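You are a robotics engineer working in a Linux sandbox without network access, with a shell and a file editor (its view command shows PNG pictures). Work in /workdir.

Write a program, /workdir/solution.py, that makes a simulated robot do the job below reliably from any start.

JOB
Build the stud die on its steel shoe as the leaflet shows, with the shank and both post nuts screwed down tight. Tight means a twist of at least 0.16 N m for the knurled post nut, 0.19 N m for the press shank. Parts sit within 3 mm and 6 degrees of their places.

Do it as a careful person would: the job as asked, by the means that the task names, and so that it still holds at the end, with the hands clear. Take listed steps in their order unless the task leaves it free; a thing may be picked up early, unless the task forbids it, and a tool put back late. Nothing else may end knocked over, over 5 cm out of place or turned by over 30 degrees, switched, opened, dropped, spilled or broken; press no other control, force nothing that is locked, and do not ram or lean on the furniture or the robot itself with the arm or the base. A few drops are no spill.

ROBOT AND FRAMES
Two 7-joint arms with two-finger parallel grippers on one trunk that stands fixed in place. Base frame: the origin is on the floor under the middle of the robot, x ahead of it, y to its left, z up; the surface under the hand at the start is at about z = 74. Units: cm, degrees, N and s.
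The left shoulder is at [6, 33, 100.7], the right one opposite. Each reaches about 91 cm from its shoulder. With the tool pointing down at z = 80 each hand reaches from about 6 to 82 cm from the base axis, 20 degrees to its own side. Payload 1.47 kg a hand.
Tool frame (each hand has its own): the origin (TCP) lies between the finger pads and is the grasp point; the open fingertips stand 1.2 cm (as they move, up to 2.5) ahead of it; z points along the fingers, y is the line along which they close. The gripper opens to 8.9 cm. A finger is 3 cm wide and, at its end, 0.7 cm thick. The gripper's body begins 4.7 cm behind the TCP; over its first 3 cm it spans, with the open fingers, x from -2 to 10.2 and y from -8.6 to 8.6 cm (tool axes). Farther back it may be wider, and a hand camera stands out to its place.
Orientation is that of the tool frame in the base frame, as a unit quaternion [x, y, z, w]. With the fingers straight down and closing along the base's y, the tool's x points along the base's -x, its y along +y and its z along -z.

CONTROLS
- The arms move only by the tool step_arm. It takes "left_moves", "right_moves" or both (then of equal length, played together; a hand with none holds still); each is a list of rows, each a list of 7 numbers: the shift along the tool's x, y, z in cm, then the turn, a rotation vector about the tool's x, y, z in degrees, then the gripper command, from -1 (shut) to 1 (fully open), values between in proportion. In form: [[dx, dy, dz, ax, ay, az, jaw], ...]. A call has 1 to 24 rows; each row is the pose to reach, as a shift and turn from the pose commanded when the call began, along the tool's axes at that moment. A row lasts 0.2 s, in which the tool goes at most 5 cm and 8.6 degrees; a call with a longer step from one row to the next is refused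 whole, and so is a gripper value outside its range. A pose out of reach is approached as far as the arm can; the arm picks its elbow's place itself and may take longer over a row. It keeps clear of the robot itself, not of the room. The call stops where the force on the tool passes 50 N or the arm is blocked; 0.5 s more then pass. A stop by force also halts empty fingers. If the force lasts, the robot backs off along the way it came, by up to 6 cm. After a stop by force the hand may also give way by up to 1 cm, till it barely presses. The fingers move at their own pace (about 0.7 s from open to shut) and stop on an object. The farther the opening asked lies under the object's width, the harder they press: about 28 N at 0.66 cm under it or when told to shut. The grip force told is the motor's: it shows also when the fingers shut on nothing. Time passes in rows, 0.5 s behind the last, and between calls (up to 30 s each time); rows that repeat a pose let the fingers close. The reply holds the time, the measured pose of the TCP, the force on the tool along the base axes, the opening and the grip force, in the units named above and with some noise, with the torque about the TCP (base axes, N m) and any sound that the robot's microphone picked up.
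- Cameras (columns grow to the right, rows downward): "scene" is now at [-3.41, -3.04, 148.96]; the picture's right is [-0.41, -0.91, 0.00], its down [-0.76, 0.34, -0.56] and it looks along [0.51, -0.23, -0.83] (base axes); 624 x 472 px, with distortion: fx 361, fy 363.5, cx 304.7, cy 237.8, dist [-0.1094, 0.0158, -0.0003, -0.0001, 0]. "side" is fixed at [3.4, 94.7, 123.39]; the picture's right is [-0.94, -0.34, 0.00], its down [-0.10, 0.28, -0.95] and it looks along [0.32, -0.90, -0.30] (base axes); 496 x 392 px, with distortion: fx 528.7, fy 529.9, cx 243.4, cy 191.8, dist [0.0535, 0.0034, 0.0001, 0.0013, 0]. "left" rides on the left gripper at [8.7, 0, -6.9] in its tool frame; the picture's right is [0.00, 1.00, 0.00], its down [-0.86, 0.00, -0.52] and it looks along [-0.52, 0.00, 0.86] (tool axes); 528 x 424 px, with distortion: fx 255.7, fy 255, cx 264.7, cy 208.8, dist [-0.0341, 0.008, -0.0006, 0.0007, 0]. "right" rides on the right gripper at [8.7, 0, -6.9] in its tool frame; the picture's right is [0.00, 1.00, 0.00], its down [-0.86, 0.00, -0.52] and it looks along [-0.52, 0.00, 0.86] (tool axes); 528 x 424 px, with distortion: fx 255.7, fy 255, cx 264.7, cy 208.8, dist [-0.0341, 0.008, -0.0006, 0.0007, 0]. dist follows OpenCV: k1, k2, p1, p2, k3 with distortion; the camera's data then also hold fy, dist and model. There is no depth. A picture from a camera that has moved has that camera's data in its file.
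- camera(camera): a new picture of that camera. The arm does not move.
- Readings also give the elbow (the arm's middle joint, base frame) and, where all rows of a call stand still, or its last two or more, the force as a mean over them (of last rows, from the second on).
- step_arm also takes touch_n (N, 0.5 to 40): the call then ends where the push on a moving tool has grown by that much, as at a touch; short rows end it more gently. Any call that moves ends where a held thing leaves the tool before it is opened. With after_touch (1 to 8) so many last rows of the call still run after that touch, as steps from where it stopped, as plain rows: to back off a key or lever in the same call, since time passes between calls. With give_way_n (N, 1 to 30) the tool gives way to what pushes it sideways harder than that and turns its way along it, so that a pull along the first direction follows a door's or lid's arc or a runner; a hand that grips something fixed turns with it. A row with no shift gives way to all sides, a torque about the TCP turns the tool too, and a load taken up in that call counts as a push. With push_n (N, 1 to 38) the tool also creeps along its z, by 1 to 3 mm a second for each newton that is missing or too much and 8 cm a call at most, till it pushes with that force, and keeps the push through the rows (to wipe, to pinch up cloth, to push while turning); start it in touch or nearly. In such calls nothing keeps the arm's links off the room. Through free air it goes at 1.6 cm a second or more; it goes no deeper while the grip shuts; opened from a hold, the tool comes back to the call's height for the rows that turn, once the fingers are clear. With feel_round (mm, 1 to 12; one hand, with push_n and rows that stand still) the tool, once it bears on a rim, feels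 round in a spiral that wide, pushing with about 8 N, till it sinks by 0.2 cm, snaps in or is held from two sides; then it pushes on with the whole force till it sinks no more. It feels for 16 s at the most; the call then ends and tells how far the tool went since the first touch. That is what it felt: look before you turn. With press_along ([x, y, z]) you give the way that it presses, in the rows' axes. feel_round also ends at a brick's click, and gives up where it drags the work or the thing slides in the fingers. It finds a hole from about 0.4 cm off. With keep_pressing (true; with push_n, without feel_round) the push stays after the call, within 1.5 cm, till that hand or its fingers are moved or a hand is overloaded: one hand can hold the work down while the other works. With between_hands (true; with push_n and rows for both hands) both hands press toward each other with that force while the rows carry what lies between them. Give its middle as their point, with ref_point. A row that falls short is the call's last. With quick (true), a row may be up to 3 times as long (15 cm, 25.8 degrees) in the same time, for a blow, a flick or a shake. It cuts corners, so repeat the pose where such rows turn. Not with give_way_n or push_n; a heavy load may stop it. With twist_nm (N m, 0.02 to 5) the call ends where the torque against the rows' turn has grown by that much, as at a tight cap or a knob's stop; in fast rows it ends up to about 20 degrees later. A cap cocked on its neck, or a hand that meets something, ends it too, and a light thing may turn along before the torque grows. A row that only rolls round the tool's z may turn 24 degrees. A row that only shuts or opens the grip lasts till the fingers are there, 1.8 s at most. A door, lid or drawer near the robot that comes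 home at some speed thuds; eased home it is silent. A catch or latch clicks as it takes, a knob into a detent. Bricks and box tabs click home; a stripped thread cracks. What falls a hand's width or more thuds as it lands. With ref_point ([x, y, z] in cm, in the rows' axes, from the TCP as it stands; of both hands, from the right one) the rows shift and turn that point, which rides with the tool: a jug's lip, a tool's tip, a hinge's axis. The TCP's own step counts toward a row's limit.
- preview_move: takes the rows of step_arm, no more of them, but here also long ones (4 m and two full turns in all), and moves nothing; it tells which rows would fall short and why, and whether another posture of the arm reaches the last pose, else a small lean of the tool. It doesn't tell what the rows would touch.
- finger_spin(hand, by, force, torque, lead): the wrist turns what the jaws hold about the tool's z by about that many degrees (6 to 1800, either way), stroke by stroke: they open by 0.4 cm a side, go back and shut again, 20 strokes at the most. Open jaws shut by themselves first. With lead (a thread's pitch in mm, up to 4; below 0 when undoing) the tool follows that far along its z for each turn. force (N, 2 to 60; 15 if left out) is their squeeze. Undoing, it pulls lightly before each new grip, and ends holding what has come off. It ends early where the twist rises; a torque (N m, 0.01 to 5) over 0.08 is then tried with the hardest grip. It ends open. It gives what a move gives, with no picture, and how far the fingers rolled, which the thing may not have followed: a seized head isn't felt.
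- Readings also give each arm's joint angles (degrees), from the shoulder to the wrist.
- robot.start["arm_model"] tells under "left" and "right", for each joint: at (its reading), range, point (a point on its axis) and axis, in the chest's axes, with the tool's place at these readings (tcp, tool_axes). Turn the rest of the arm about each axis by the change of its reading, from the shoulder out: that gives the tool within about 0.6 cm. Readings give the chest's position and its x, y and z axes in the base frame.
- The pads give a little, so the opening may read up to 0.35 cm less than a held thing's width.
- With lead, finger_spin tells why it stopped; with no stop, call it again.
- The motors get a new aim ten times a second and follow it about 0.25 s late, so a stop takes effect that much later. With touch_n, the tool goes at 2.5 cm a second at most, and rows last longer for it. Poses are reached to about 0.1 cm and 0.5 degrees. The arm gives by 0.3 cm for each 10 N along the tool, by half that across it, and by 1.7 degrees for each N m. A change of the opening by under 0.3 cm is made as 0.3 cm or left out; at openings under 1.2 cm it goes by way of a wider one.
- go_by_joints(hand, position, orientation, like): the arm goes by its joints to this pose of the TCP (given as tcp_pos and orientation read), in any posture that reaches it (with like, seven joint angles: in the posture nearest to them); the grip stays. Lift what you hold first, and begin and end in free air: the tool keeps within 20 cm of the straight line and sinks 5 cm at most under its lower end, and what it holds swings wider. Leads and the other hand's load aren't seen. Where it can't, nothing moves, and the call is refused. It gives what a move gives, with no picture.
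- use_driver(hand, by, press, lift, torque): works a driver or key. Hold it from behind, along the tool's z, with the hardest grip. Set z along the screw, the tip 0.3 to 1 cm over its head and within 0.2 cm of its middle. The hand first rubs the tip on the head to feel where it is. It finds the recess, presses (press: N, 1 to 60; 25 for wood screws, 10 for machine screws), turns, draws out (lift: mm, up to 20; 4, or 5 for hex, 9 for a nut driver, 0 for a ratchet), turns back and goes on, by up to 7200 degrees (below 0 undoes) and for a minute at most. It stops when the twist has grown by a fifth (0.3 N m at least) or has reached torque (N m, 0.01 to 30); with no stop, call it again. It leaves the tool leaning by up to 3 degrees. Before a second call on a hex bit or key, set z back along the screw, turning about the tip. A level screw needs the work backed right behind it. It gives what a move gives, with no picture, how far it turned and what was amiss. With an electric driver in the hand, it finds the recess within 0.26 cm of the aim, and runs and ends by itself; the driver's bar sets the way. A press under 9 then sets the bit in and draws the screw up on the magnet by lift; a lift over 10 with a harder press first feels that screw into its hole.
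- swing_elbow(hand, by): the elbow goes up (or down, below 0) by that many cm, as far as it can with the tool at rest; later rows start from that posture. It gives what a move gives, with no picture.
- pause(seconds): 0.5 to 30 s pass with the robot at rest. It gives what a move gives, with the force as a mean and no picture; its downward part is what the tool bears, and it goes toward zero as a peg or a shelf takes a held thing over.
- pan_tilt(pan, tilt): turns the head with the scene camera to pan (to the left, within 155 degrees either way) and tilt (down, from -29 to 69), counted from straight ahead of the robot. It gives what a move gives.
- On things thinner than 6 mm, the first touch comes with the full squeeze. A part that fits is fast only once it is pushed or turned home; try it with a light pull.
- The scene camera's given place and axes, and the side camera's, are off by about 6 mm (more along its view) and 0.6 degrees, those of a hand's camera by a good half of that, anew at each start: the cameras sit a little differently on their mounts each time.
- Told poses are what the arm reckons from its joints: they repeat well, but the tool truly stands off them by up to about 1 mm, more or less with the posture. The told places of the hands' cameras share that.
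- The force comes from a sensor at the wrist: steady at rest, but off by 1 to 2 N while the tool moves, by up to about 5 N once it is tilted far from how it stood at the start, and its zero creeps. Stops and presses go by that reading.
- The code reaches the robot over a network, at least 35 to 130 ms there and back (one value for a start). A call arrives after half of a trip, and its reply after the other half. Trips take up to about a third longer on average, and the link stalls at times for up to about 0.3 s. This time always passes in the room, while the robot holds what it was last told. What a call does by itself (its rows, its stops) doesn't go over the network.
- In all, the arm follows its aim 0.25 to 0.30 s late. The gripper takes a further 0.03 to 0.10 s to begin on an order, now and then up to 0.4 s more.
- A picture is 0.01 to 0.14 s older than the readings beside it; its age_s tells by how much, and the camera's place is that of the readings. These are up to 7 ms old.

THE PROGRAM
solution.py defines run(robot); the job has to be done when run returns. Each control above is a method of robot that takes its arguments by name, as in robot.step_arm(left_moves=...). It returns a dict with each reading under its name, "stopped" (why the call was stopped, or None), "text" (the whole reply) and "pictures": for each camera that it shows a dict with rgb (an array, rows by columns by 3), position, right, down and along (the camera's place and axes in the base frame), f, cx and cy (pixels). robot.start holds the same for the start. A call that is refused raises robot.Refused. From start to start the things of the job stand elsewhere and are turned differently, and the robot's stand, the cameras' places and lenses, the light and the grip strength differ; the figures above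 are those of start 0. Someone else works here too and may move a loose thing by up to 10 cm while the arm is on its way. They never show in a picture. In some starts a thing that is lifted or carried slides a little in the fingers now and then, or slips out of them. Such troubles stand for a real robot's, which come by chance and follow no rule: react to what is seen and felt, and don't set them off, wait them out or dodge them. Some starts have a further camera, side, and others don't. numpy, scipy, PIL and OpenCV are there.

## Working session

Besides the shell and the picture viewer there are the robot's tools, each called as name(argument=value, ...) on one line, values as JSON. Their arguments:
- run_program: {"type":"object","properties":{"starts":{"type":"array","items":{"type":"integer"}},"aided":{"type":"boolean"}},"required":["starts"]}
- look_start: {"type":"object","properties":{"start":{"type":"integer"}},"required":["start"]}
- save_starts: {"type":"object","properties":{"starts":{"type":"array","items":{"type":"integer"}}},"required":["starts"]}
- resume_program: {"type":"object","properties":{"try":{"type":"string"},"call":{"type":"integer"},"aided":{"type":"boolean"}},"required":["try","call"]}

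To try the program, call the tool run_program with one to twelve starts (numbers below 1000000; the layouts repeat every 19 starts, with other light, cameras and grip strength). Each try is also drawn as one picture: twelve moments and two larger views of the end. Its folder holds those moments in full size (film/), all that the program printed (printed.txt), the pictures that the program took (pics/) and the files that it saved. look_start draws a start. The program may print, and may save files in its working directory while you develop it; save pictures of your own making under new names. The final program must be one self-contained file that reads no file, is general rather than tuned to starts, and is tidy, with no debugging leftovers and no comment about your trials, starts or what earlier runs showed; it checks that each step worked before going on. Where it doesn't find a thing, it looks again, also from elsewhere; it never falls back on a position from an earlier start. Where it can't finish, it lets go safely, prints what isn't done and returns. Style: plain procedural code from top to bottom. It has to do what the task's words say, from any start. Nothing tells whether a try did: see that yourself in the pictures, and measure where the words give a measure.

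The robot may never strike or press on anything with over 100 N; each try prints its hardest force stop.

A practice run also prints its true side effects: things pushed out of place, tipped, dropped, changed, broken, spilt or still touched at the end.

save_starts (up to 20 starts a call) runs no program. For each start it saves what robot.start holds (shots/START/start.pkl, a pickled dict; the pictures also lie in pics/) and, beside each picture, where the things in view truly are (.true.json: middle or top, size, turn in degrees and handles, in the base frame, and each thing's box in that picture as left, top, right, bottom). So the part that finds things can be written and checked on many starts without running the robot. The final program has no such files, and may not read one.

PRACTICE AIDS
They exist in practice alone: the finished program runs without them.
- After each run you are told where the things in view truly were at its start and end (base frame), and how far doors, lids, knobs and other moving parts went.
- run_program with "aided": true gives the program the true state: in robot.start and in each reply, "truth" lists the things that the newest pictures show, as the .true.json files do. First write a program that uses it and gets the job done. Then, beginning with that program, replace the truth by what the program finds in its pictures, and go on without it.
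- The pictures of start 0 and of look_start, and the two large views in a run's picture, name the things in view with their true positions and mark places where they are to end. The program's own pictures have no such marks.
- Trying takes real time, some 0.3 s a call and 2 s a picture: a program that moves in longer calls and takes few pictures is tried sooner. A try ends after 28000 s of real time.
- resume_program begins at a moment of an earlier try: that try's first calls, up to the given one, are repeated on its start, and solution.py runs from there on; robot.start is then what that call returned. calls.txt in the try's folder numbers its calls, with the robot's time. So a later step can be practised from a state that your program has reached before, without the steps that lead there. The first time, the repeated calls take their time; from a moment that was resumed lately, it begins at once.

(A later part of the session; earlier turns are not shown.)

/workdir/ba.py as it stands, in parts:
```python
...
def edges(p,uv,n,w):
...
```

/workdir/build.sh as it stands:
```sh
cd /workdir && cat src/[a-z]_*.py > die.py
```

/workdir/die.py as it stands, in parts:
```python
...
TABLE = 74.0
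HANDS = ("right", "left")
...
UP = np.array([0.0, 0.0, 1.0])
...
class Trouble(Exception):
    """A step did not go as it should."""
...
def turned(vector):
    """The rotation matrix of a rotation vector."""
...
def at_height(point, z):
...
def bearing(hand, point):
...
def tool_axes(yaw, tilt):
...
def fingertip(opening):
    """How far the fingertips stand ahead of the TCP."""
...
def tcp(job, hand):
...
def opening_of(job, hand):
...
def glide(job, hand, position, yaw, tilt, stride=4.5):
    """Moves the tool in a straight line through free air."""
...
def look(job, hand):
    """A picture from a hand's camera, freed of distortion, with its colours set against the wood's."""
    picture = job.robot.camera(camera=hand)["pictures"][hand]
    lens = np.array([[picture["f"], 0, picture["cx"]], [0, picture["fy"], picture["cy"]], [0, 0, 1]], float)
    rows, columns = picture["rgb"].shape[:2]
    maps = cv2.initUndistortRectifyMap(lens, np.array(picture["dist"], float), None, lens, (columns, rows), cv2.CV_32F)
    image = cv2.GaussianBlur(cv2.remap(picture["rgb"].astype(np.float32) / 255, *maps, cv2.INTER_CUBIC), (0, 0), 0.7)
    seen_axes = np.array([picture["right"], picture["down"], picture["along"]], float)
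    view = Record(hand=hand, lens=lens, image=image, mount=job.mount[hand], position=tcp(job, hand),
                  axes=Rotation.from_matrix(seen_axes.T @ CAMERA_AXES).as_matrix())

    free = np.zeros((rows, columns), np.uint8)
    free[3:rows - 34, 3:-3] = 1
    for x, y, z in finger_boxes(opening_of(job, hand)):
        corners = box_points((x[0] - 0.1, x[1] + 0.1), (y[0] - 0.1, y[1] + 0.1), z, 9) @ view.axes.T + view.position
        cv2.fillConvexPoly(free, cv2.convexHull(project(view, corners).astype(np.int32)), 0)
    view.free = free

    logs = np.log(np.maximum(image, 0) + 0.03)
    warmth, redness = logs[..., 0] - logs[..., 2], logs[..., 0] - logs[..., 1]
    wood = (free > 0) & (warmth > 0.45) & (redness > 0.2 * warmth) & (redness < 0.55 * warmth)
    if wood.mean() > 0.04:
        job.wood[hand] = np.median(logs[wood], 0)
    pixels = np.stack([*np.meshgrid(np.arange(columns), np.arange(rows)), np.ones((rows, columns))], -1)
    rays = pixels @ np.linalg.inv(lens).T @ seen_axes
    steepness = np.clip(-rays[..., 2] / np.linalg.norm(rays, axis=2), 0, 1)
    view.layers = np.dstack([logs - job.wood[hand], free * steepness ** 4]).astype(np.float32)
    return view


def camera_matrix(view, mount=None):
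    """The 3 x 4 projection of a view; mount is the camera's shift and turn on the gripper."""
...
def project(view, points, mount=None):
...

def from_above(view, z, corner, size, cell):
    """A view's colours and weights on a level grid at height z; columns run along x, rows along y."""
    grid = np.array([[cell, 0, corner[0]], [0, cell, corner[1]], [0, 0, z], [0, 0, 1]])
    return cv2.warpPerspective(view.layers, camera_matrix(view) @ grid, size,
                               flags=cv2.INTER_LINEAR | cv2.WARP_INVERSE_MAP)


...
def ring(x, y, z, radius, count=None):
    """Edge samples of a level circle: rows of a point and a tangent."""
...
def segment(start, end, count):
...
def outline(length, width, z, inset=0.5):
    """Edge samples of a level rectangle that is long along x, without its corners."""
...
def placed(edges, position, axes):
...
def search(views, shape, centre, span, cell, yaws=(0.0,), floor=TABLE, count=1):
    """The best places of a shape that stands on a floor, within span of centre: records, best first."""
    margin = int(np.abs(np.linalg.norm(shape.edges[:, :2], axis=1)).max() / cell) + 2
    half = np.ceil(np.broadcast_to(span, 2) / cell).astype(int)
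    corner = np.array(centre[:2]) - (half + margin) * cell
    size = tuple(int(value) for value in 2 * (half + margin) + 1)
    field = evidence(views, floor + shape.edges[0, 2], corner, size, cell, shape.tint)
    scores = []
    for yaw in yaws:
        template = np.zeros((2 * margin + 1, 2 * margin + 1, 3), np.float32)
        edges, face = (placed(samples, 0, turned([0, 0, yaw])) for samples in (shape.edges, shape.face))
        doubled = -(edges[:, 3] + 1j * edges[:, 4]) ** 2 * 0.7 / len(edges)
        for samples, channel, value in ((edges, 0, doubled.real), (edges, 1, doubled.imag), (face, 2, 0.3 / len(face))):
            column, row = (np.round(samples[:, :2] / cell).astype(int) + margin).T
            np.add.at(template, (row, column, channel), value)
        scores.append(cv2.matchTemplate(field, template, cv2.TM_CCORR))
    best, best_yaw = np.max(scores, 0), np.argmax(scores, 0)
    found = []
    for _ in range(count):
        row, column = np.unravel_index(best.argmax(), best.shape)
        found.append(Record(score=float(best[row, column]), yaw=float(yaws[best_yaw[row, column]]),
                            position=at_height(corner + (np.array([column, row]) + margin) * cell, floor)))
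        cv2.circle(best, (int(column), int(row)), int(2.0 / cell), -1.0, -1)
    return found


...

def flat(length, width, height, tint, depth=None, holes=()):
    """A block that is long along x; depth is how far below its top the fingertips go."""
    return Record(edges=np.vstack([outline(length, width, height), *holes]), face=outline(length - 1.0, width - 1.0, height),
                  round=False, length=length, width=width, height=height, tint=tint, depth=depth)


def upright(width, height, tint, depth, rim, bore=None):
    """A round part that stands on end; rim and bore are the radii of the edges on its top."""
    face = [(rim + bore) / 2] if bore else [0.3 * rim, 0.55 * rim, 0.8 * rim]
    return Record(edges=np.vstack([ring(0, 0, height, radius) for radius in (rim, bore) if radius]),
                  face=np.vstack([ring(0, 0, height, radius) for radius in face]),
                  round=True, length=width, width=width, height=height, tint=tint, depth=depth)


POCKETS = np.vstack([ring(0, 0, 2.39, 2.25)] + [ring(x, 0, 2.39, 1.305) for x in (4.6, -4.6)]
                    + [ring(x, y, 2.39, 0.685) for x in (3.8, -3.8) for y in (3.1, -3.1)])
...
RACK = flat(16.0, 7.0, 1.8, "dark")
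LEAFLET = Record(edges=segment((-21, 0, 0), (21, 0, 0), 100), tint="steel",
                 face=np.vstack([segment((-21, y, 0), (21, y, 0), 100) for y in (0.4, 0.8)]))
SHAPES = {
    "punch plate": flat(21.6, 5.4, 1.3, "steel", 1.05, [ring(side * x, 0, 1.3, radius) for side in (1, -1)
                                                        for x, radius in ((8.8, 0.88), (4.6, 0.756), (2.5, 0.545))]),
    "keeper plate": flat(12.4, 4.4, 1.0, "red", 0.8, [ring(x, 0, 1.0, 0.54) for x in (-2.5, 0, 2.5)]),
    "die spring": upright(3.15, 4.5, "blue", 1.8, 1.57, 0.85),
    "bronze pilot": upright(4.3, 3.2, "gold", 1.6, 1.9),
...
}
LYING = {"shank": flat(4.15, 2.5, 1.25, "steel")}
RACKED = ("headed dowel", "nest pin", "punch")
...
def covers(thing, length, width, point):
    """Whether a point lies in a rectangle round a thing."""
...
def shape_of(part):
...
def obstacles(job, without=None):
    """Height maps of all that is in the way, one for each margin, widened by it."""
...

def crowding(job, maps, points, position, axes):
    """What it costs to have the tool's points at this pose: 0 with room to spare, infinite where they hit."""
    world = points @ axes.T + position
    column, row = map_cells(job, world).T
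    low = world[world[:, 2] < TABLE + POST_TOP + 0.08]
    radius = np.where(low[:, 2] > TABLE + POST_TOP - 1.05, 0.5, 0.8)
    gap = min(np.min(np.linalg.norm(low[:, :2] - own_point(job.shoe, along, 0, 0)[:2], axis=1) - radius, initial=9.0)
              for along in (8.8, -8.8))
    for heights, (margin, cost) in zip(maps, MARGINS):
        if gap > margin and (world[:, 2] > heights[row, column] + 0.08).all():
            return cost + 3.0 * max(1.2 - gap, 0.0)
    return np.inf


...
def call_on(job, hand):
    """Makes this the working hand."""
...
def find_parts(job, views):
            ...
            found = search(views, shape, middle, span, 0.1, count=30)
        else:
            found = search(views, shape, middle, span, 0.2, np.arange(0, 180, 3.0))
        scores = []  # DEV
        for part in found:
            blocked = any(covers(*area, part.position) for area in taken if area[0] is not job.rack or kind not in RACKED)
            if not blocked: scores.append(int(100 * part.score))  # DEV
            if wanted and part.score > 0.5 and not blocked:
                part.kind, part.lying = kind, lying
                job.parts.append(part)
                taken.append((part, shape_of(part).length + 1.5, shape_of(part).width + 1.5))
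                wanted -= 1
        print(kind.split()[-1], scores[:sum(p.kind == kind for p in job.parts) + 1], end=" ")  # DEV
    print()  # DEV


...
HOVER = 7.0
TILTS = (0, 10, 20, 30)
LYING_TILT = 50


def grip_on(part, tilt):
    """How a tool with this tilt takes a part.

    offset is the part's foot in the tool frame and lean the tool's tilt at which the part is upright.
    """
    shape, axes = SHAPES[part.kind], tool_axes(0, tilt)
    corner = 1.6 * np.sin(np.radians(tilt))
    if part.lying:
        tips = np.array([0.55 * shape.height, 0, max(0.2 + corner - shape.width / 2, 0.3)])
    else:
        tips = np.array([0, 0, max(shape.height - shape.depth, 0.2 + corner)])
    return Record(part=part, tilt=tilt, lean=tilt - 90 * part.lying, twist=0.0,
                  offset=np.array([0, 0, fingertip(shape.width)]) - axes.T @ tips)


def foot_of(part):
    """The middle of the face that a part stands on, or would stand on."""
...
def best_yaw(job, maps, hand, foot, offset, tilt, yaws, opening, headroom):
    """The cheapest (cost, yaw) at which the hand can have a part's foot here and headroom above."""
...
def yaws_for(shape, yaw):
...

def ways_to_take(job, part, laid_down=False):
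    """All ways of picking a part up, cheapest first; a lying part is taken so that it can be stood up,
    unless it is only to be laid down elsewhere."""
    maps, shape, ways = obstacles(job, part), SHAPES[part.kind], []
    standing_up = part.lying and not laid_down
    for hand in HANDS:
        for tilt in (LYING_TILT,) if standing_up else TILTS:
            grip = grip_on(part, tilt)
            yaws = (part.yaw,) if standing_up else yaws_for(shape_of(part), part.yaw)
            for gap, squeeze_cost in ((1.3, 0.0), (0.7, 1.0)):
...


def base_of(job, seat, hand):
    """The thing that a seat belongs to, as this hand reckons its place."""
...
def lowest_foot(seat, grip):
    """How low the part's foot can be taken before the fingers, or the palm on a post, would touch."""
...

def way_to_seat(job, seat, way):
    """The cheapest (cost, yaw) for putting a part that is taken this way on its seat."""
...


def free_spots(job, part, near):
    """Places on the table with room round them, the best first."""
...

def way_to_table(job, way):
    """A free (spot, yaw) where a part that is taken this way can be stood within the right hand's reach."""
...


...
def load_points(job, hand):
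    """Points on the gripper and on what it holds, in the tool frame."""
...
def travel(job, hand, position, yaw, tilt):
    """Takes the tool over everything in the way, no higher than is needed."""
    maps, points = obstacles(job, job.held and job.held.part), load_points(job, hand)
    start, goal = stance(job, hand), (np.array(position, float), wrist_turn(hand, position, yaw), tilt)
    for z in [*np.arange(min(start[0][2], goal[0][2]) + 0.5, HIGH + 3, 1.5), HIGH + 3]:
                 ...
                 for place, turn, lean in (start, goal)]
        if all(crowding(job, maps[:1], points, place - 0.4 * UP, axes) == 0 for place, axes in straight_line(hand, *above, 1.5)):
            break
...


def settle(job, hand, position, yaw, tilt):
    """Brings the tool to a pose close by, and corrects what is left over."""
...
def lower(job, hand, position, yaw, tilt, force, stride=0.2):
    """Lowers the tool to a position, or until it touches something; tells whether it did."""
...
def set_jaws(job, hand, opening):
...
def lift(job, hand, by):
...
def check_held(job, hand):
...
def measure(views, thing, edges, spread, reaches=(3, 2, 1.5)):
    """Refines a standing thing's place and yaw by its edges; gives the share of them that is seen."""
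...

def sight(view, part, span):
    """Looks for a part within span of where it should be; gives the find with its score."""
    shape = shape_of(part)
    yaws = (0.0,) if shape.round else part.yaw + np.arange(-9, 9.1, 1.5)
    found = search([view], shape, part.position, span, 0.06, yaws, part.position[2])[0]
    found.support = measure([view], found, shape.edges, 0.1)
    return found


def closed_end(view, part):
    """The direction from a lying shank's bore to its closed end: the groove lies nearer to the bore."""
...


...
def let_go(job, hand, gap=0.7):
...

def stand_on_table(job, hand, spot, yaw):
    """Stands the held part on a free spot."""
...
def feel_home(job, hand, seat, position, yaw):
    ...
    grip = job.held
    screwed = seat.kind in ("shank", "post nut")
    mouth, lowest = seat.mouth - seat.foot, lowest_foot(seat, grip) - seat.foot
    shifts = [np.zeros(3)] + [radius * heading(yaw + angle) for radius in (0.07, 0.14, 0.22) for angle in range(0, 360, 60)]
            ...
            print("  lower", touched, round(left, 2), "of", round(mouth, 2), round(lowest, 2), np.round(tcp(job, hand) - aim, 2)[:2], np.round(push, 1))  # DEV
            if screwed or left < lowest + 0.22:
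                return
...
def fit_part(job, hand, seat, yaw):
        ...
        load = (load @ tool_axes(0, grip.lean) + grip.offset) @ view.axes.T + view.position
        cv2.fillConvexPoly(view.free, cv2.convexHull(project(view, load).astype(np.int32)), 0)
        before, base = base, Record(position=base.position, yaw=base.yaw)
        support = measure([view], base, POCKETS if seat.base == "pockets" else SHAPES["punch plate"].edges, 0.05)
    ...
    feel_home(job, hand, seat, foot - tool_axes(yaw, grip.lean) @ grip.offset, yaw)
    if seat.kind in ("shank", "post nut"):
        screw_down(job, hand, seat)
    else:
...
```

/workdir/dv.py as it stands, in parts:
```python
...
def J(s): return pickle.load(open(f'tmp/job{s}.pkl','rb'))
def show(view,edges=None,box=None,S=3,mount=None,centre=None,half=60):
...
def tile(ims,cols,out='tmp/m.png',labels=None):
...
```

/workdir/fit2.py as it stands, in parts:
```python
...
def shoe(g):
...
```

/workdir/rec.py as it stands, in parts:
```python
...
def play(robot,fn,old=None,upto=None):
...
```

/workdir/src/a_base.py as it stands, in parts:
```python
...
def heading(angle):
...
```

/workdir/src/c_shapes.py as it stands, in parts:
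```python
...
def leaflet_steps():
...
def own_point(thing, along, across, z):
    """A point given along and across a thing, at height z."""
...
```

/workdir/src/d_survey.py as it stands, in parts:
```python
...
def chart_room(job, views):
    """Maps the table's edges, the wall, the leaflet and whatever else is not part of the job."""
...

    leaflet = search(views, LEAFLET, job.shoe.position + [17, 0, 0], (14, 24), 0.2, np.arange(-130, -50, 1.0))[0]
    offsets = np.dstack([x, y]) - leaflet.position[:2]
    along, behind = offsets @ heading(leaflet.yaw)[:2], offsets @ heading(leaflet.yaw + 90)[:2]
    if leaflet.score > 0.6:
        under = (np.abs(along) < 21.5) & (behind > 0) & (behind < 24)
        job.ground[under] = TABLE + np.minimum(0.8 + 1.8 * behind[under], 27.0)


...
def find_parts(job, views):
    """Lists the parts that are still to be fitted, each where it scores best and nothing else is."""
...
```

View /workdir/tmp/m.png

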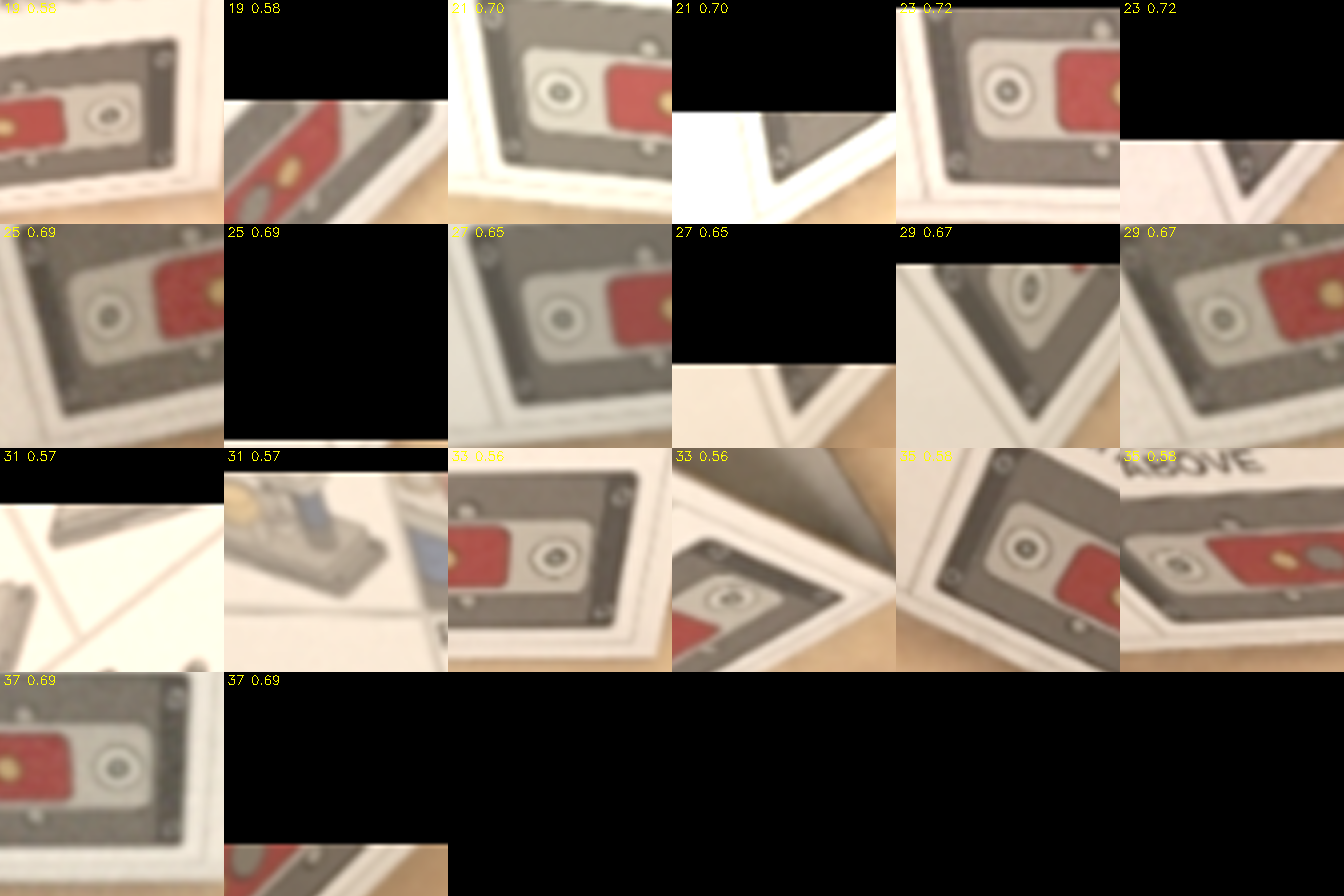

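```bash
cd /workdir && cat > ed.py <<'EOF'
def sub(f,a,b):
    f='/workdir/src/'+f+'.py'; s=open(f).read(); assert s.count(a)==1,(f,a,s.count(a)); open(f,'w').write(s.replace(a,b))
def fn(f,name,text):
    """replace top-level def name (up to next top-level thing)"""
    import re
    f='/workdir/src/'+f+'.py'; s=open(f).read(); i=s.index('def '+name+'(')
    m=re.search(r'\n\n\n(?=\S)',s[i:]); k=i+m.start() if m else len(s.rstrip('\n'))
    open(f,'w').write(s[:i]+text.strip('\n')+s[k:] if text.strip() else s[:i]+s[k:].lstrip('\n'))
EOF
python3 - <<'EOF'
from ed import *
sub('b_see','''def from_above(''','''def blank_out(view, points):
    """Has a view disregard what lies behind the convex hull of some points."""
    ahead = points[points @ camera_matrix(view)[2, :3] + camera_matrix(view)[2, 3] > 1.0]
    if len(ahead):
        cv2.fillConvexPoly(view.free, cv2.convexHull(project(view, ahead).astype(np.int32)), 0)
        view.layers[..., 3] *= view.free


def from_above(''')
sub('d_survey','''
    leaflet = search(views, LEAFLET, job.shoe.position + [17, 0, 0], (14, 24), 0.2, np.arange(-130, -50, 1.0))[0]
    offsets = np.dstack([x, y]) - leaflet.position[:2]
    along, behind = offsets @ heading(leaflet.yaw)[:2], offsets @ heading(leaflet.yaw + 90)[:2]
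    if leaflet.score > 0.6:
        under = (np.abs(along) < 21.5) & (behind > 0) & (behind < 24)
''','''    if job.leaflet:
        offsets = np.dstack([x, y]) - job.leaflet.position[:2]
        along, behind = offsets @ heading(job.leaflet.yaw)[:2], offsets @ heading(job.leaflet.yaw + 90)[:2]
        under = (np.abs(along) < 21.3) & (behind > 0) & (behind < 24)
''')
fn('d_survey','survey','''
def find_leaflet(job, views):
    """Finds the leaning leaflet by its lower edge and has the views disregard its drawings."""
    leaflet = search(views, LEAFLET, job.shoe.position + [17, 0, 0], (14, 24), 0.2, np.arange(-130, -50, 1.0))[0]
    job.leaflet = leaflet if leaflet.score > 0.6 else None
    if job.leaflet:
        sheet = np.array([own_point(leaflet, along, 0.5 * up, TABLE + 0.866 * up)
                          for along in np.linspace(-21.2, 21.2, 15) for up in np.linspace(0, 30, 11)])
        for view in views:
            blank_out(view, sheet)


def survey(job, views):
    find_leaflet(job, views)
    find_parts(job, views)
    chart_room(job, views)
''')
EOF
sh build.sh; python3 - <<'EOF' | cut -c1-220
from dv import *
ims=[];lab=[]
for s in range(19,38):
    j=J(s); j.seats=leaflet_steps(); find_leaflet(j,j.views); find_parts(j,j.views)
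    ps=[p for p in j.parts if p.kind=='shank'] or search(j.views,LYING['shank'],j.shoe.position+[3,0,0],(26,54),.15,np.arange(0,180,10.))
    p=ps[0]
    def w(v):
        u=project(v,(p.position+UP)[None])[0].astype(int)
        return -v.layers[u[1],u[0],3] if 0<=u[0]<528 and 0<=u[1]<424 else 0
    v=min(j.views,key=w); ims.append(show(v,centre=p.position+UP,half=25,S=4)); lab.append(f'{s} {p.score:.2f}')
tile(ims,7,labels=lab)
EOF
```

```text
plate [92] plate [84] spring [89, 84, 53] pilot [91, 38] nut [93, 90, 57] collar [89, 76, 46] anvil [94, 86, 63] shank [52, 50] dowel [91, 90, 34] pin [92, 90, 87, 87, 48] punch [79, 72] 
plate [92] plate [85] spring [91, 82, 54] pilot [94, 37] nut [95, 94, 59] collar [91, 83, 44] anvil [94, 90, 64] shank [55, 55] dowel [95, 90, 35] pin [91, 91, 91, 84, 49] punch [80, 80, 44] 
plate [91] plate [85] spring [92, 92, 56] pilot [90, 37] nut [96, 96, 70] collar [87, 82, 55] anvil [94, 88, 63] shank [53, 53] dowel [75, 74, 34] pin [92, 91, 91, 89, 51] punch [82, 81, 48] 
plate [92] plate [87] spring [93, 91, 49] pilot [93, 37] nut [96, 96, 71] collar [87, 81, 52] anvil [82, 75, 61] shank [56, 54] dowel [90, 88, 33] pin [90, 88, 88, 86, 54] punch [74, 72, 47] 
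plate [92] plate [86] spring [94, 89, 52] pilot [87, 43] nut [96, 95, 69] collar [90, 84, 44] anvil [94, 88, 62] shank [58, 56] dowel [90, 88, 31] pin [92, 90, 90, 88, 49] punch [79, 74, 44] 
plate [92] plate [83] spring [84, 84, 55] pilot [90, 43] nut [94, 94, 64] collar [87, 87, 41] anvil [92, 89, 60] shank [54, 52] dowel [94, 90, 33] pin [91, 90, 89, 85, 49] punch [77, 75, 44] 
plate [92] plate [83] spring [84, 81, 54] pilot [91, 38] nut [96, 91, 67] collar [90, 82, 47] anvil [93, 93, 62] shank [52, 51] dowel [91, 88, 36] pin [89, 86, 85, 84, 51] punch [82, 77, 46] 
plate [91] plate [85] spring [92, 90, 56] pilot [90, 38] nut [95, 94, 70] collar [89, 87, 46] anvil [87, 85, 58] shank [58, 58] dowel [92, 90, 29] pin [92, 90, 88, 87, 47] punch [72, 62, 42] 
plate [93] plate [85] spring [91, 86, 49] pilot [94, 43] nut [96, 96, 61] collar [88, 87, 49] anvil [96, 87, 64] shank [54, 54] dowel [93, 89, 32] pin [94, 92, 87, 85, 47] punch [79, 77, 41] 
plate [92] plate [86] spring [92, 90, 55] pilot [94, 36] nut [96, 95, 65] collar [90, 83, 42] anvil [91, 90, 61] shank [54, 54] dowel [96, 93, 32] pin [92, 92, 92, 91, 48] punch [81, 73, 43] 
plate [94] plate [82] spring [90, 82, 53] pilot [88, 36] nut [96, 95, 68] collar [78, 78, 49] anvil [96, 88, 62] shank [56, 53] dowel [91, 89, 35] pin [90, 88, 86, 84, 50] punch [78, 75, 42] 
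plate [93] plate [83] spring [85, 81, 63] pilot [94, 38] nut [96, 94, 65] collar [88, 86, 46] anvil [92, 89, 66] shank [54, 54] dowel [91, 89, 36] pin [91, 90, 88, 87, 51] punch [80, 80, 41] 
plate [89] plate [84] spring [89, 84, 52] pilot [94, 37] nut [97, 95, 66] collar [87, 81, 39] anvil [89, 87, 62] shank [54, 53] dowel [87, 87, 33] pin [92, 91, 90, 88, 50] punch [81, 76, 42] 
plate [92] plate [83] spring [89, 84, 54] pilot [91, 36] nut [97, 96, 64] collar [89, 85, 46] anvil [95, 91, 63] shank [55, 53] dowel [93, 89, 35] pin [91, 91, 88, 87, 47] punch [77, 73, 45] 
plate [95] plate [84] spring [94, 83, 55] pilot [92, 37] nut [97, 96, 65] collar [91, 81, 46] anvil [93, 92, 64] shank [55, 54] dowel [94, 91, 34] pin [93, 91, 91, 90, 50] punch [76, 73, 46] 
plate [92] plate [82] spring [81, 79, 54] pilot [89, 37] nut [95, 94, 69] collar [85, 82, 44] anvil [93, 90, 62] shank [56, 54] dowel [87, 86, 39] pin [87, 87, 84, 83, 50] punch [80, 73, 44] 
plate [92] plate [84] spring [91, 87, 53] pilot [85, 41] nut [96, 96, 71] collar [89, 83, 45] anvil [92, 91, 58] shank [55, 54] dowel [94, 91, 35] pin [88, 88, 88, 85, 52] punch [76, 73, 42] 
plate [92] plate [83] spring [86, 85, 61] pilot [88, 35] nut [96, 96, 69] collar [90, 87, 50] anvil [95, 95, 59] shank [59, 50] dowel [87, 86, 35] pin [88, 87, 85, 83, 48] punch [79, 74, 42] 
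plate [90] plate [83] spring [91, 84, 54] pilot [89, 36] nut [96, 95, 61] collar [88, 88, 49] anvil [93, 92, 63] shank [56, 55] dowel [93, 88, 36] pin [90, 90, 86, 85, 49] punch [81, 79, 45] 
```

View /workdir/tmp/m.png

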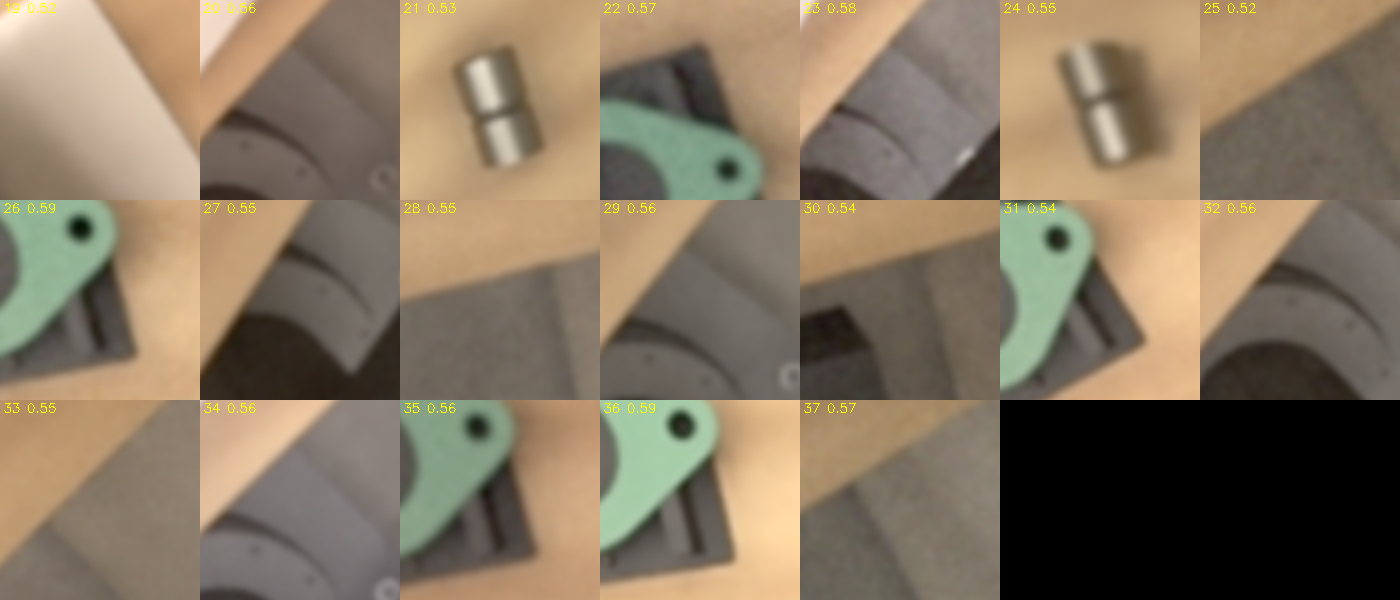

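```bash
cd /workdir && python3 - <<'EOF'
from ed import *
sub('b_see','''        edges, face = (placed(samples, 0, turned([0, 0, yaw])) for samples in (shape.edges, shape.face))
        doubled = -(edges[:, 3] + 1j * edges[:, 4]) ** 2 * 0.7 / len(edges)
        for samples, channel, value in ((edges, 0, doubled.real), (edges, 1, doubled.imag), (face, 2, 0.3 / len(face))):
''','''        edges, face, around = (placed(samples, 0, turned([0, 0, yaw])) for samples in (shape.edges, shape.face, shape.around))
        doubled = -(edges[:, 3] + 1j * edges[:, 4]) ** 2 * 0.7 / len(edges)
        for samples, channel, value in ((edges, 0, doubled.real), (edges, 1, doubled.imag), (face, 2, 0.3 / len(face)),
                                        (around, 2, -0.4 / max(len(around), 1))):
''')
sub('b_see','''    margin = int(np.abs(np.linalg.norm(shape.edges[:, :2], axis=1)).max() / cell) + 2''','''    margin = int(np.linalg.norm(np.vstack([shape.edges, shape.around])[:, :2], axis=1).max() / cell) + 2''')
sub('c_shapes','''                  round=False, length''','''                  around=NOTHING, round=False, length''')
sub('c_shapes','''                  round=True, length''','''                  around=NOTHING, round=True, length''')
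sub('c_shapes','''100), tint="steel",''','''100), tint="steel", around=NOTHING,''')
sub('c_shapes','''def flat(''','''NOTHING = np.zeros((0, 6))


def flat(''')
sub('c_shapes','''POCKETS = ''','''def on_its_side(shape):
    """A round part that lies with its axis along x, on bare wood."""
    half, radius = shape.height / 2, shape.width / 2
    ends = [segment((x, -0.6 * radius, 1.7 * radius), (x, 0.6 * radius, 1.7 * radius), 14) for x in (-half, half)]
    sides = [segment((0.3 - half, y, radius), (half - 0.3, y, radius), 14) for y in (-radius, radius)]
    return Record(edges=np.vstack(ends + sides), face=outline(shape.height - 0.8, 0.8 * radius, 2 * radius, 0.1),
                  around=outline(shape.height + 2.4, shape.width + 2.4, 0), round=False,
                  length=shape.height, width=shape.width, height=shape.width, tint=shape.tint)


POCKETS = ''')
sub('c_shapes','''LYING = {"shank": flat(4.15, 2.5, 1.25, "steel")}''','''LYING = {"shank": on_its_side(SHAPES["shank"])}''')
EOF
sh build.sh; cat > t12.py <<'EOF'
from dv import *
import die
ims=[];lab=[]
for s in range(19,38):
    j=J(s); j.seats=leaflet_steps(); find_leaflet(j,j.views)
    ps=[p for p in search(j.views,LYING['shank'],j.shoe.position+[3,0,0],(26,54),.15,np.arange(0,180,10.),count=10) if not covers(j.shoe,25,12,p.position)]
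    p=ps[0]
    def w(v):
        u=project(v,(p.position+UP)[None])[0].astype(int)
        return -v.layers[u[1],u[0],3] if 0<=u[0]<528 and 0<=u[1]<424 else 0
    v=min(j.views,key=w); ims.append(show(v,placed(LYING['shank'].edges,p.position,turned([0,0,p.yaw])),centre=p.position+UP,half=25,S=4)); lab.append(f'{s} {p.score:.2f} {ps[1].score:.2f}')
tile(ims,7,labels=lab)
EOF
python3 t12.py
```

```text
(no output)
```

View /workdir/tmp/m.png

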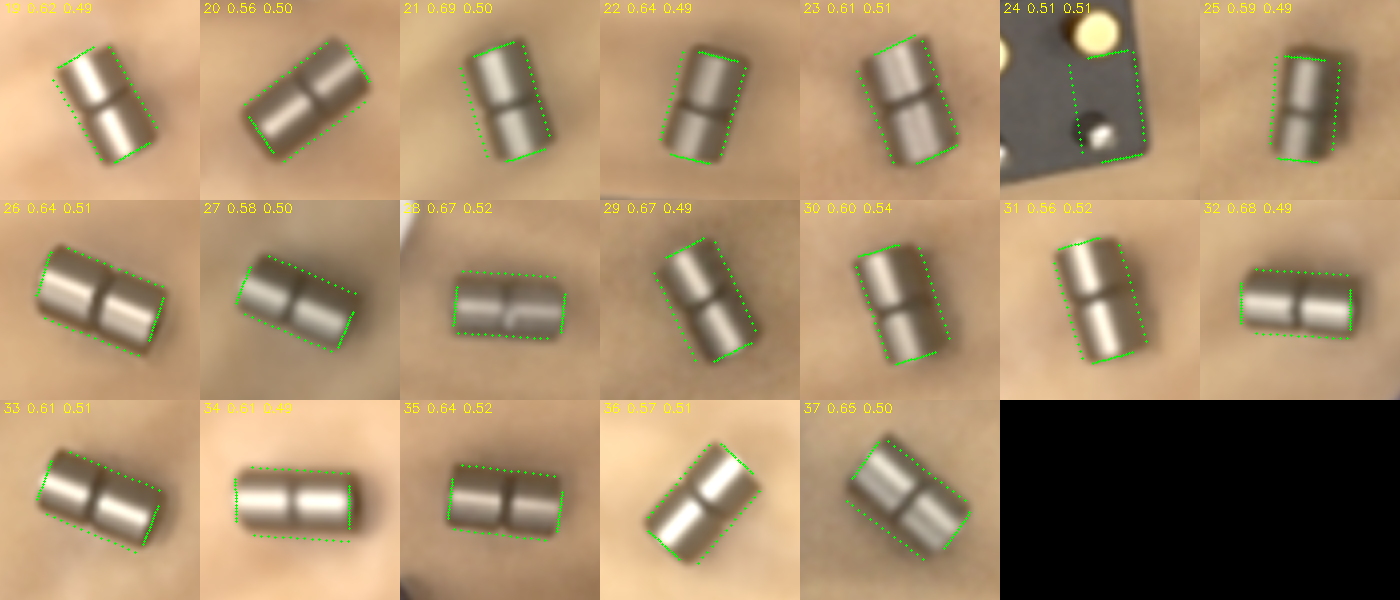

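```bash
cd /workdir && python3 - <<'EOF'
from ed import *
fn('c_shapes','on_its_side','''
def on_its_side(shape, grooved=False):
    """A shiny round part that lies with its axis along x, on bare wood."""
    half, radius = shape.height / 2, shape.width / 2
    across = [segment((x, -0.45 * radius, 1.8 * radius), (x, 0.45 * radius, 1.8 * radius), 12)
              for x in (-half, half) + grooved * (-0.25, 0.25)]
    streaks = [segment((sign * 0.7, y * radius, 1.8 * radius), (sign * (half - 0.4), y * radius, 1.8 * radius), 6)
               for y in (-0.85, -0.4, 0.4, 0.85) for sign in (1, -1)]
    return Record(edges=np.vstack(across + streaks), face=outline(shape.height - 0.8, 0.8 * radius, 2 * radius, 0.1),
                  around=outline(shape.height + 2.4, shape.width + 2.4, 0), round=False,
                  length=shape.height, width=shape.width, height=shape.width, tint=shape.tint)
''')
sub('c_shapes','''on_its_side(SHAPES["shank"])''','''on_its_side(SHAPES["shank"], True)''')
EOF
sh build.sh; sed -i 's/if not covers(j.shoe,25,12,p.position)\]/if not covers(j.shoe,25,12,p.position) and not covers(rk,18,8.5,p.position)]/; s/find_leaflet(j,j.views)/find_leaflet(j,j.views); rk=search(j.views,RACK,j.shoe.position+[3,0,0],(26,54),.2,np.arange(0,180,3.))[0]/' t12.py; echo "print(lab)" >> t12.py; python3 t12.py
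```

```text
['19 0.61 0.43', '20 0.60 0.43', '21 0.70 0.43', '22 0.66 0.41', '23 0.66 0.42', '24 0.57 0.41', '25 0.58 0.42', '26 0.77 0.42', '27 0.66 0.45', '28 0.63 0.42', '29 0.65 0.45', '30 0.66 0.42', '31 0.61 0.39', '32 0.72 0.42', '33 0.70 0.43', '34 0.61 0.45', '35 0.67 0.44', '36 0.58 0.43', '37 0.69 0.42']
```

```bash
cd /workdir && python3 - <<'EOF'
from ed import *
sub('e_handle','''LYING_TILT = 50
''','''ODD_TILTS = (-30, -15, 45)
STANDING_UP_TILT = 50
SCREWED = ("shank", "post nut")
''')
fn('e_handle','grip_on','''
def grip_on(part, tilt, shift=0.0, sense=1):
    """How a tool with this tilt takes a part, with the pads' middle shifted along the tool's yaw.

    A lying part has its top toward the yaw (sense 1) or away from it (-1). In the result, offset is
    the part's foot in the tool frame, and lean is the tool's tilt at which the part is upright.
    """
    shape, axes = SHAPES[part.kind], tool_axes(0, tilt)
    corner = 1.6 * abs(np.sin(np.radians(tilt)))
    if part.lying:
        tips = np.array([sense * 0.55 * shape.height + shift, 0, corner + max(0.2 - shape.width / 2, -1.0)])
    else:
        tips = np.array([shift, 0, max(shape.height - shape.depth, 0.2 + corner - abs(shift) / 3)])
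        tips[2] = max(tips[2], 0.2 + corner)
    return Record(part=part, tilt=tilt, shift=shift, sense=sense, lean=tilt - 90 * sense * part.lying, twist=0.0,
                  offset=np.array([0, 0, fingertip(shape.width)]) - axes.T @ tips)
'''.replace('''max(shape.height - shape.depth, 0.2 + corner - abs(shift) / 3)])
        tips[2] = max(tips[2], 0.2 + corner)''','''max(shape.height - shape.depth, 0.2 + corner)])'''))
fn('e_handle','ways_to_take','''
def ways_with(job, part, grips):
    """The ways of picking a part up with any of these grips, by either hand, cheapest first."""
    maps, shape, ways = obstacles(job, part), SHAPES[part.kind], []
    for hand in HANDS:
        for grip in grips:
            yaws = (part.yaw + 90 * (1 - grip.sense),) if part.lying else yaws_for(shape, part.yaw)
            for gap, squeeze_cost in ((1.3, 0.0), (0.7, 1.0)):
                cost, yaw = best_yaw(job, maps, hand, foot_of(part), grip.offset, grip.tilt, yaws, shape.width + gap, HOVER)
                cost += squeeze_cost + 0.08 * abs(grip.tilt) + abs(grip.shift) + 0.6 * (hand == "left")
                if cost < np.inf:
                    ways.append(Record(cost=cost, hand=hand, yaw=yaw, gap=gap, grip=grip))
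    return sorted(ways, key=lambda way: way.cost)


def ways_to_take(job, part):
    """The ways of picking a part up as it stands or lies; awkward grips are tried where it is hemmed in."""
    senses = (1, -1) if part.lying else (1,)
    ways = ways_with(job, part, [grip_on(part, tilt, 0.0, sense) for tilt in TILTS for sense in senses])
    if not ways or ways[0].cost > 3.0:
        shifts = (0.0, 0.9, -0.9) if SHAPES[part.kind].round else (0.0, 1.5, -1.5, 3.0, -3.0)
        ways = ways_with(job, part, [grip_on(part, tilt, shift, sense)
                                     for tilt in TILTS + ODD_TILTS for shift in shifts for sense in senses])
    return ways
''')
fn('e_handle','way_to_seat','''
def way_to_seat(job, seat, hand, grip):
    """The cheapest (cost, yaw) for putting a part that is held like this on its seat."""
    shape, base = SHAPES[seat.kind], base_of(job, seat, hand)
    if grip.lean not in TILTS or seat.kind in SCREWED and (grip.lean or grip.shift):
        return np.inf, 0.0
    foot = own_point(base, seat.along, seat.across, lowest_foot(seat, grip))
    return best_yaw(job, obstacles(job, grip.part), hand, foot, grip.offset, grip.lean, yaws_for(shape, base.yaw),
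                    shape.width + 0.7, seat.mouth + 2.0 - foot[2])
''')
fn('e_handle','way_to_table','''
def way_to_table(job, hand, grip, lying):
    """Where a part that is held like this can be stood, or laid, so that the right hand can go on with it.

    Gives the part as it would be there and the tool's yaw and tilt, or None.
    """
    part, shape = grip.part, SHAPES[grip.part.kind]
    maps, opening = obstacles(job, part), shape.width + 1.3
    tilt = grip.lean + 90 * grip.sense * lying
    for spot in free_spots(job, part, (part.position + job.shoe.position) / 2)[:200]:
        for turn in (0, 30, -30, 60, -60, 90, -90, 120, -120):
            yaw = bearing(hand, spot) - 180.0 - turn
            put = Record(kind=part.kind, position=spot, yaw=yaw + 90 * (1 - grip.sense), lying=lying)
            later = grip_on(put, STANDING_UP_TILT * lying)
            if (best_yaw(job, maps, hand, foot_of(put), grip.offset, tilt, [yaw], opening, HOVER)[0] < 0.5 and
                    best_yaw(job, maps, "right", foot_of(put), later.offset, later.tilt,
                             [put.yaw] if lying else yaws_for(shape, yaw), opening, HOVER)[0] < 0.5):
                return put, yaw, tilt
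    return None
''')
fn('e_handle','stand_on_table','''
def put_on_table(job, hand, put, yaw, tilt):
    """Stands or lays the held part on a free spot."""
    grip = job.held
    position = foot_of(put) - tool_axes(yaw, tilt) @ grip.offset
    travel(job, hand, position + 2.5 * UP, yaw, tilt)
    check_held(job, hand)
    touched = lower(job, hand, position - 0.6 * UP, yaw, tilt, 2.5)
    print("  stood", touched, np.round(tcp(job, hand) - position, 2))  # DEV
    let_go(job, hand, 1.3)
    vars(grip.part).update(vars(put))
    lift(job, hand, HOVER)
''')
fn('e_handle','closed_end','''
def face_shade(view, centre, first, second):
    """How much darker than its rim the middle of a round end face is; first and second lie in the face."""
    shades = []
    for radii in ((0.1, 0.2, 0.3), (0.75, 0.85, 0.95)):
        circle = np.vstack([ring(0, 0, 0, radius, 24) for radius in radii])
        pixels = project(view, centre + circle[:, :1] * first + circle[:, 1:2] * second)
        shades.append(np.median(cv2.remap(view.layers, pixels[None].astype(np.float32), None, cv2.INTER_LINEAR)[..., :3].mean(2)))
    return shades[1] - shades[0]


def read_ends(job, part):
    """Looks at one end of a lying part and turns its yaw so that it points from its foot to its top."""
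    ways = ways_to_take(job, part)
    if not ways:
        raise Trouble("there is no way to the %s" % part.kind)
    way = min(ways, key=lambda way: way.cost + 0.1 * way.grip.tilt)
    view = approach(job, way, 3.5)
    part.yaw += 90 * (1 - way.grip.sense)
    shade = face_shade(view, foot_of(part), heading(part.yaw + 90), UP)
    view.tag = "end", Record(**vars(part))  # DEV
    print("  end shade", round(shade, 2))  # DEV
    part.yaw, part.read = part.yaw + 180.0 * (shade < 0.3), True
''')
fn('e_handle','sight','''
def sight(view, part, span):
    """Looks for a part within span of where it should be; gives the find with its score."""
    shape = shape_of(part)
    yaws = (0.0,) if shape.round else part.yaw + np.arange(-12, 12.1, 1.5)
    found = search([view], shape, part.position, span, 0.06, yaws, part.position[2])[0]
    found.support = 1.0 if part.lying else measure([view], found, shape.edges, 0.1)
    return found
''')
fn('e_handle','take','''
def approach(job, way, height):
    """Brings the open fingers to a height over their grip, and corrects the part's place by a picture."""
    hand, grip, part = way.hand, way.grip, way.grip.part
    call_on(job, hand)
    job.opening[hand] = SHAPES[part.kind].width + way.gap
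    travel(job, hand, foot_of(part) - tool_axes(way.yaw, grip.tilt) @ grip.offset + height * UP, way.yaw, grip.tilt)
    view = look(job, hand)
    found = sight(view, part, 1.0)
    print("  sight", part.kind, hand, grip.tilt, grip.shift, round(way.yaw), round(way.cost, 1), round(found.score, 2), round(found.support, 2), np.round(found.position - part.position, 2)[:2], round(found.yaw - part.yaw, 1))  # DEV
    view.tag = "sight", Record(**vars(part)), found  # DEV
    if found.score < 0.4:
        raise Trouble("the %s is not where it was" % part.kind)
    if not shape_of(part).round:
        way.yaw += found.yaw - part.yaw
    part.position, part.yaw = found.position, found.yaw
    return view


def take(job, way):
    """Looks at a part from close by, grips it and lifts it."""
    hand, grip, part = way.hand, way.grip, way.grip.part
    approach(job, way, HOVER)
    axes = tool_axes(way.yaw, grip.tilt)
    position = foot_of(part) - axes @ grip.offset
    glide(job, hand, position + 4.5 * UP, way.yaw, grip.tilt, 2.5)
    if lower(job, hand, position, way.yaw, grip.tilt, 4.0, 0.45) and tcp(job, hand)[2] > position[2] + 0.25:
        lift(job, hand, 3.0)
        raise Trouble("the fingers met something beside the %s" % part.kind)
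    print("  down", np.round(axes.T @ (tcp(job, hand) - position), 2), job.reading["stopped"])  # DEV
    settle(job, hand, at_height(position, max(position[2], tcp(job, hand)[2])), way.yaw, grip.tilt)
    grip.offset = axes.T @ (foot_of(part) - tcp(job, hand)) * [1, 0, 1]
    set_jaws(job, hand, 0.0)
    print("  grip", opening_of(job, hand), np.round(grip.offset, 2), job.reading[hand + "_ft_force"], job.reading[hand + "_joint angles"])  # DEV
    job.held = grip
    check_held(job, hand)
    lift(job, hand, 3.0)
    check_held(job, hand)
''')
fn('e_handle','advance','''
def best_direct_way(job, seat, ways):
    """Of the ways to take a part, the cheapest that also gets it to its seat: (cost, way, yaw at the seat)."""
    options, endings = [(np.inf, None, 0.0)], {}
    for way in ways:
        key = way.hand, way.grip.tilt, way.grip.shift
        if key not in endings and way.cost < min(option[0] for option in options):
            endings[key] = way_to_seat(job, seat, way.hand, way.grip)
            options.append((way.cost + endings[key][0], way, endings[key][1]))
    return min(options, key=lambda option: option[0])


def move_on_table(job, ways, lying):
    """Moves a part to a free spot by the first of these ways that allows it; tells whether one did."""
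    for way in ways[:6]:
        place = way_to_table(job, way.hand, way.grip, lying)
        if place:
            take(job, way)
            put_on_table(job, way.hand, *place)
            return True
    return False


def advance(job, seat):
    """Makes one move toward filling a seat: a part goes home, or is put where it can be taken better."""
    parts = sorted((part for part in job.parts if part.kind == seat.kind), key=lambda part: part.lying)
    if not parts:
        raise Trouble("no %s was found" % seat.kind)
    if parts[0].lying:
        part = parts[0]
        if not part.read:
            read_ends(job, part)
        upright_ways = [way for way in ways_with(job, part, [grip_on(part, STANDING_UP_TILT)]) if way.cost < 6.0]
        if move_on_table(job, upright_ways, False) or move_on_table(job, ways_to_take(job, part), True):
            return
    else:
        ways = sorted((way for part in parts if not part.lying for way in ways_to_take(job, part)), key=lambda way: way.cost)
        cost, way, yaw = best_direct_way(job, seat, ways)
        if cost < np.inf:
            take(job, way)
            fit_part(job, way.hand, seat, yaw)
            return
        if move_on_table(job, ways, False):
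            return
    raise Trouble("there is no way to take the %s" % seat.kind)
''')
sub('d_survey','''part.kind, part.lying = kind, lying''','''part.kind, part.lying, part.read = kind, lying, False''')
sub('e_handle','''    screwed = seat.kind in ("shank", "post nut")
''','')
sub('e_handle','''if screwed or left''','''if seat.kind in SCREWED or left''')
sub('e_handle','''    if seat.kind in ("shank", "post nut"):
        screw''','''    if seat.kind in SCREWED:
        screw''')
sub('e_handle','''    maps, points = obstacles(job, job.held and job.held.part), load_points(job, hand)
''','''    maps = [np.maximum(obstacles(job, job.held and job.held.part)[0], TABLE + 4.8)]
    points = load_points(job, hand)
''')
sub('e_handle','''crowding(job, maps[:1], points''','''crowding(job, maps, points''')
sub('e_handle','''        cv2.fillConvexPoly(view.free, cv2.convexHull(project(view, load).astype(np.int32)), 0)
''','''        blank_out(view, load)
''')
sub('b_see','''    return view


def camera_matrix''','''    globals().setdefault("VIEWS", []).append(view)  # DEV
    return view


def camera_matrix''')
EOF
sh build.sh; cat > t10.py <<'EOF'
from dv import *
import die,time,sys
def take(j,w): o.append('') if 0 else None; j.held=w.grip; j.way=w
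def put_on_table(j,h,put,y,t):
    g=j.held; o.append('%s %s:%s%d,%.1f/%.0f'%('LAY' if put.lying else 'STAND',g.part.kind.split()[-1][:4],h[0],g.tilt,g.shift,j.way.cost)); vars(g.part).update(vars(put)); j.held=None
def fit_part(j,h,seat,y):
    g=j.held; p=g.part; c=j.way.cost; c2=way_to_seat(j,seat,h,g)[0]; j.parts.remove(p); p.position=own_point(j.shoe,seat.along,seat.across,seat.foot); p.yaw=j.shoe.yaw; seat.part=p; j.held=None
    if c>2.6 or c2>3.2 or g.shift: o.append('%s:%s%d,%.1f/%.0f+%.0f'%(seat.kind.split()[-1][:4],h[0],g.tilt,g.shift,c,c2))
def read_ends(j,p): p.read=True; p.yaw+=180*(s%2)
die.take,die.put_on_table,die.fit_part,die.read_ends=take,put_on_table,fit_part,read_ends
for s in map(int,sys.argv[1:]):
    j=J(s); t=time.time(); j.seats=leaflet_steps(); j.corner=j.shoe.position[:2]-(55,75); j.shoe_for={h:j.shoe for h in HANDS}; j.held=None
    survey(j,j.views); o=[]
    try:
        for seat in j.seats:
            for k in range(4):
                advance(j,seat)
                if seat.part: break
            else: o.append('LOOP')
    except Trouble as e: o.append('TROUBLE '+str(e))
    print(s,' '.join(o),round(time.time()-t))
EOF
export OMP_NUM_THREADS=1 OPENBLAS_NUM_THREADS=1; (python3 t10.py $(seq 19 28) > tmp/a.txt 2>&1 &) ; python3 t10.py $(seq 29 37) > tmp/b.txt 2>&1; sleep 25; cat tmp/a.txt tmp/b.txt | grep -v '^plate' | cut -c1-300
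```

```text
29 coll:r0,-0.9/2+1 STAND shan:r50,0.0/4 28
30 LAY shan:r0,0.0/0 STAND shan:r50,0.0/4 26
31 LAY shan:r0,0.0/0 STAND shan:r50,0.0/4 24
32 LAY shan:r0,0.0/0 STAND shan:r50,0.0/4 25
33 plat:r10,1.5/6+0 plat:r10,0.0/5+0 STAND shan:r50,0.0/4 25
34 LAY shan:r0,0.0/0 STAND shan:r50,0.0/4 25
35 LAY shan:r0,0.0/0 STAND shan:r50,0.0/4 23
36 LAY shan:r0,0.0/0 STAND shan:r50,0.0/4 21
37 STAND shan:r50,0.0/4 23
```

```bash
cd /workdir && sleep 20; cat tmp/a.txt | grep -v '^plate' | cut -c1-300; cat > solution.py <<'EOF'
import sys; sys.path.insert(0,'/workdir')
import rec, die
def run(robot): rec.play(robot, die.run)
EOF
```

```text
19 coll:r10,0.9/3+1 STAND shan:r50,0.0/4 27
20 LAY shan:r10,0.0/2 STAND shan:r50,0.0/4 25
21 LAY shan:r0,0.0/0 STAND shan:r50,0.0/4 24
22 coll:r0,-0.9/2+1 STAND shan:l50,0.0/5 26
23 STAND shan:r50,0.0/4 24
24 STAND coll:l-30,0.0/4 LAY shan:r0,0.0/0 STAND shan:r50,0.0/4 25
25 anvi:r30,0.9/4+0 LAY shan:r0,0.0/0 STAND shan:r50,0.0/4 26
26 anvi:r30,0.0/3+1 STAND shan:r50,0.0/4 22
27 plat:r0,0.0/3+0 STAND shan:r50,0.0/4 23
28 anvi:l30,0.0/3+0 STAND pin:l0,0.0/1 STAND pin:l0,0.0/1 coll:l20,0.0/3+1 STAND shan:r50,0.0/4 22
```

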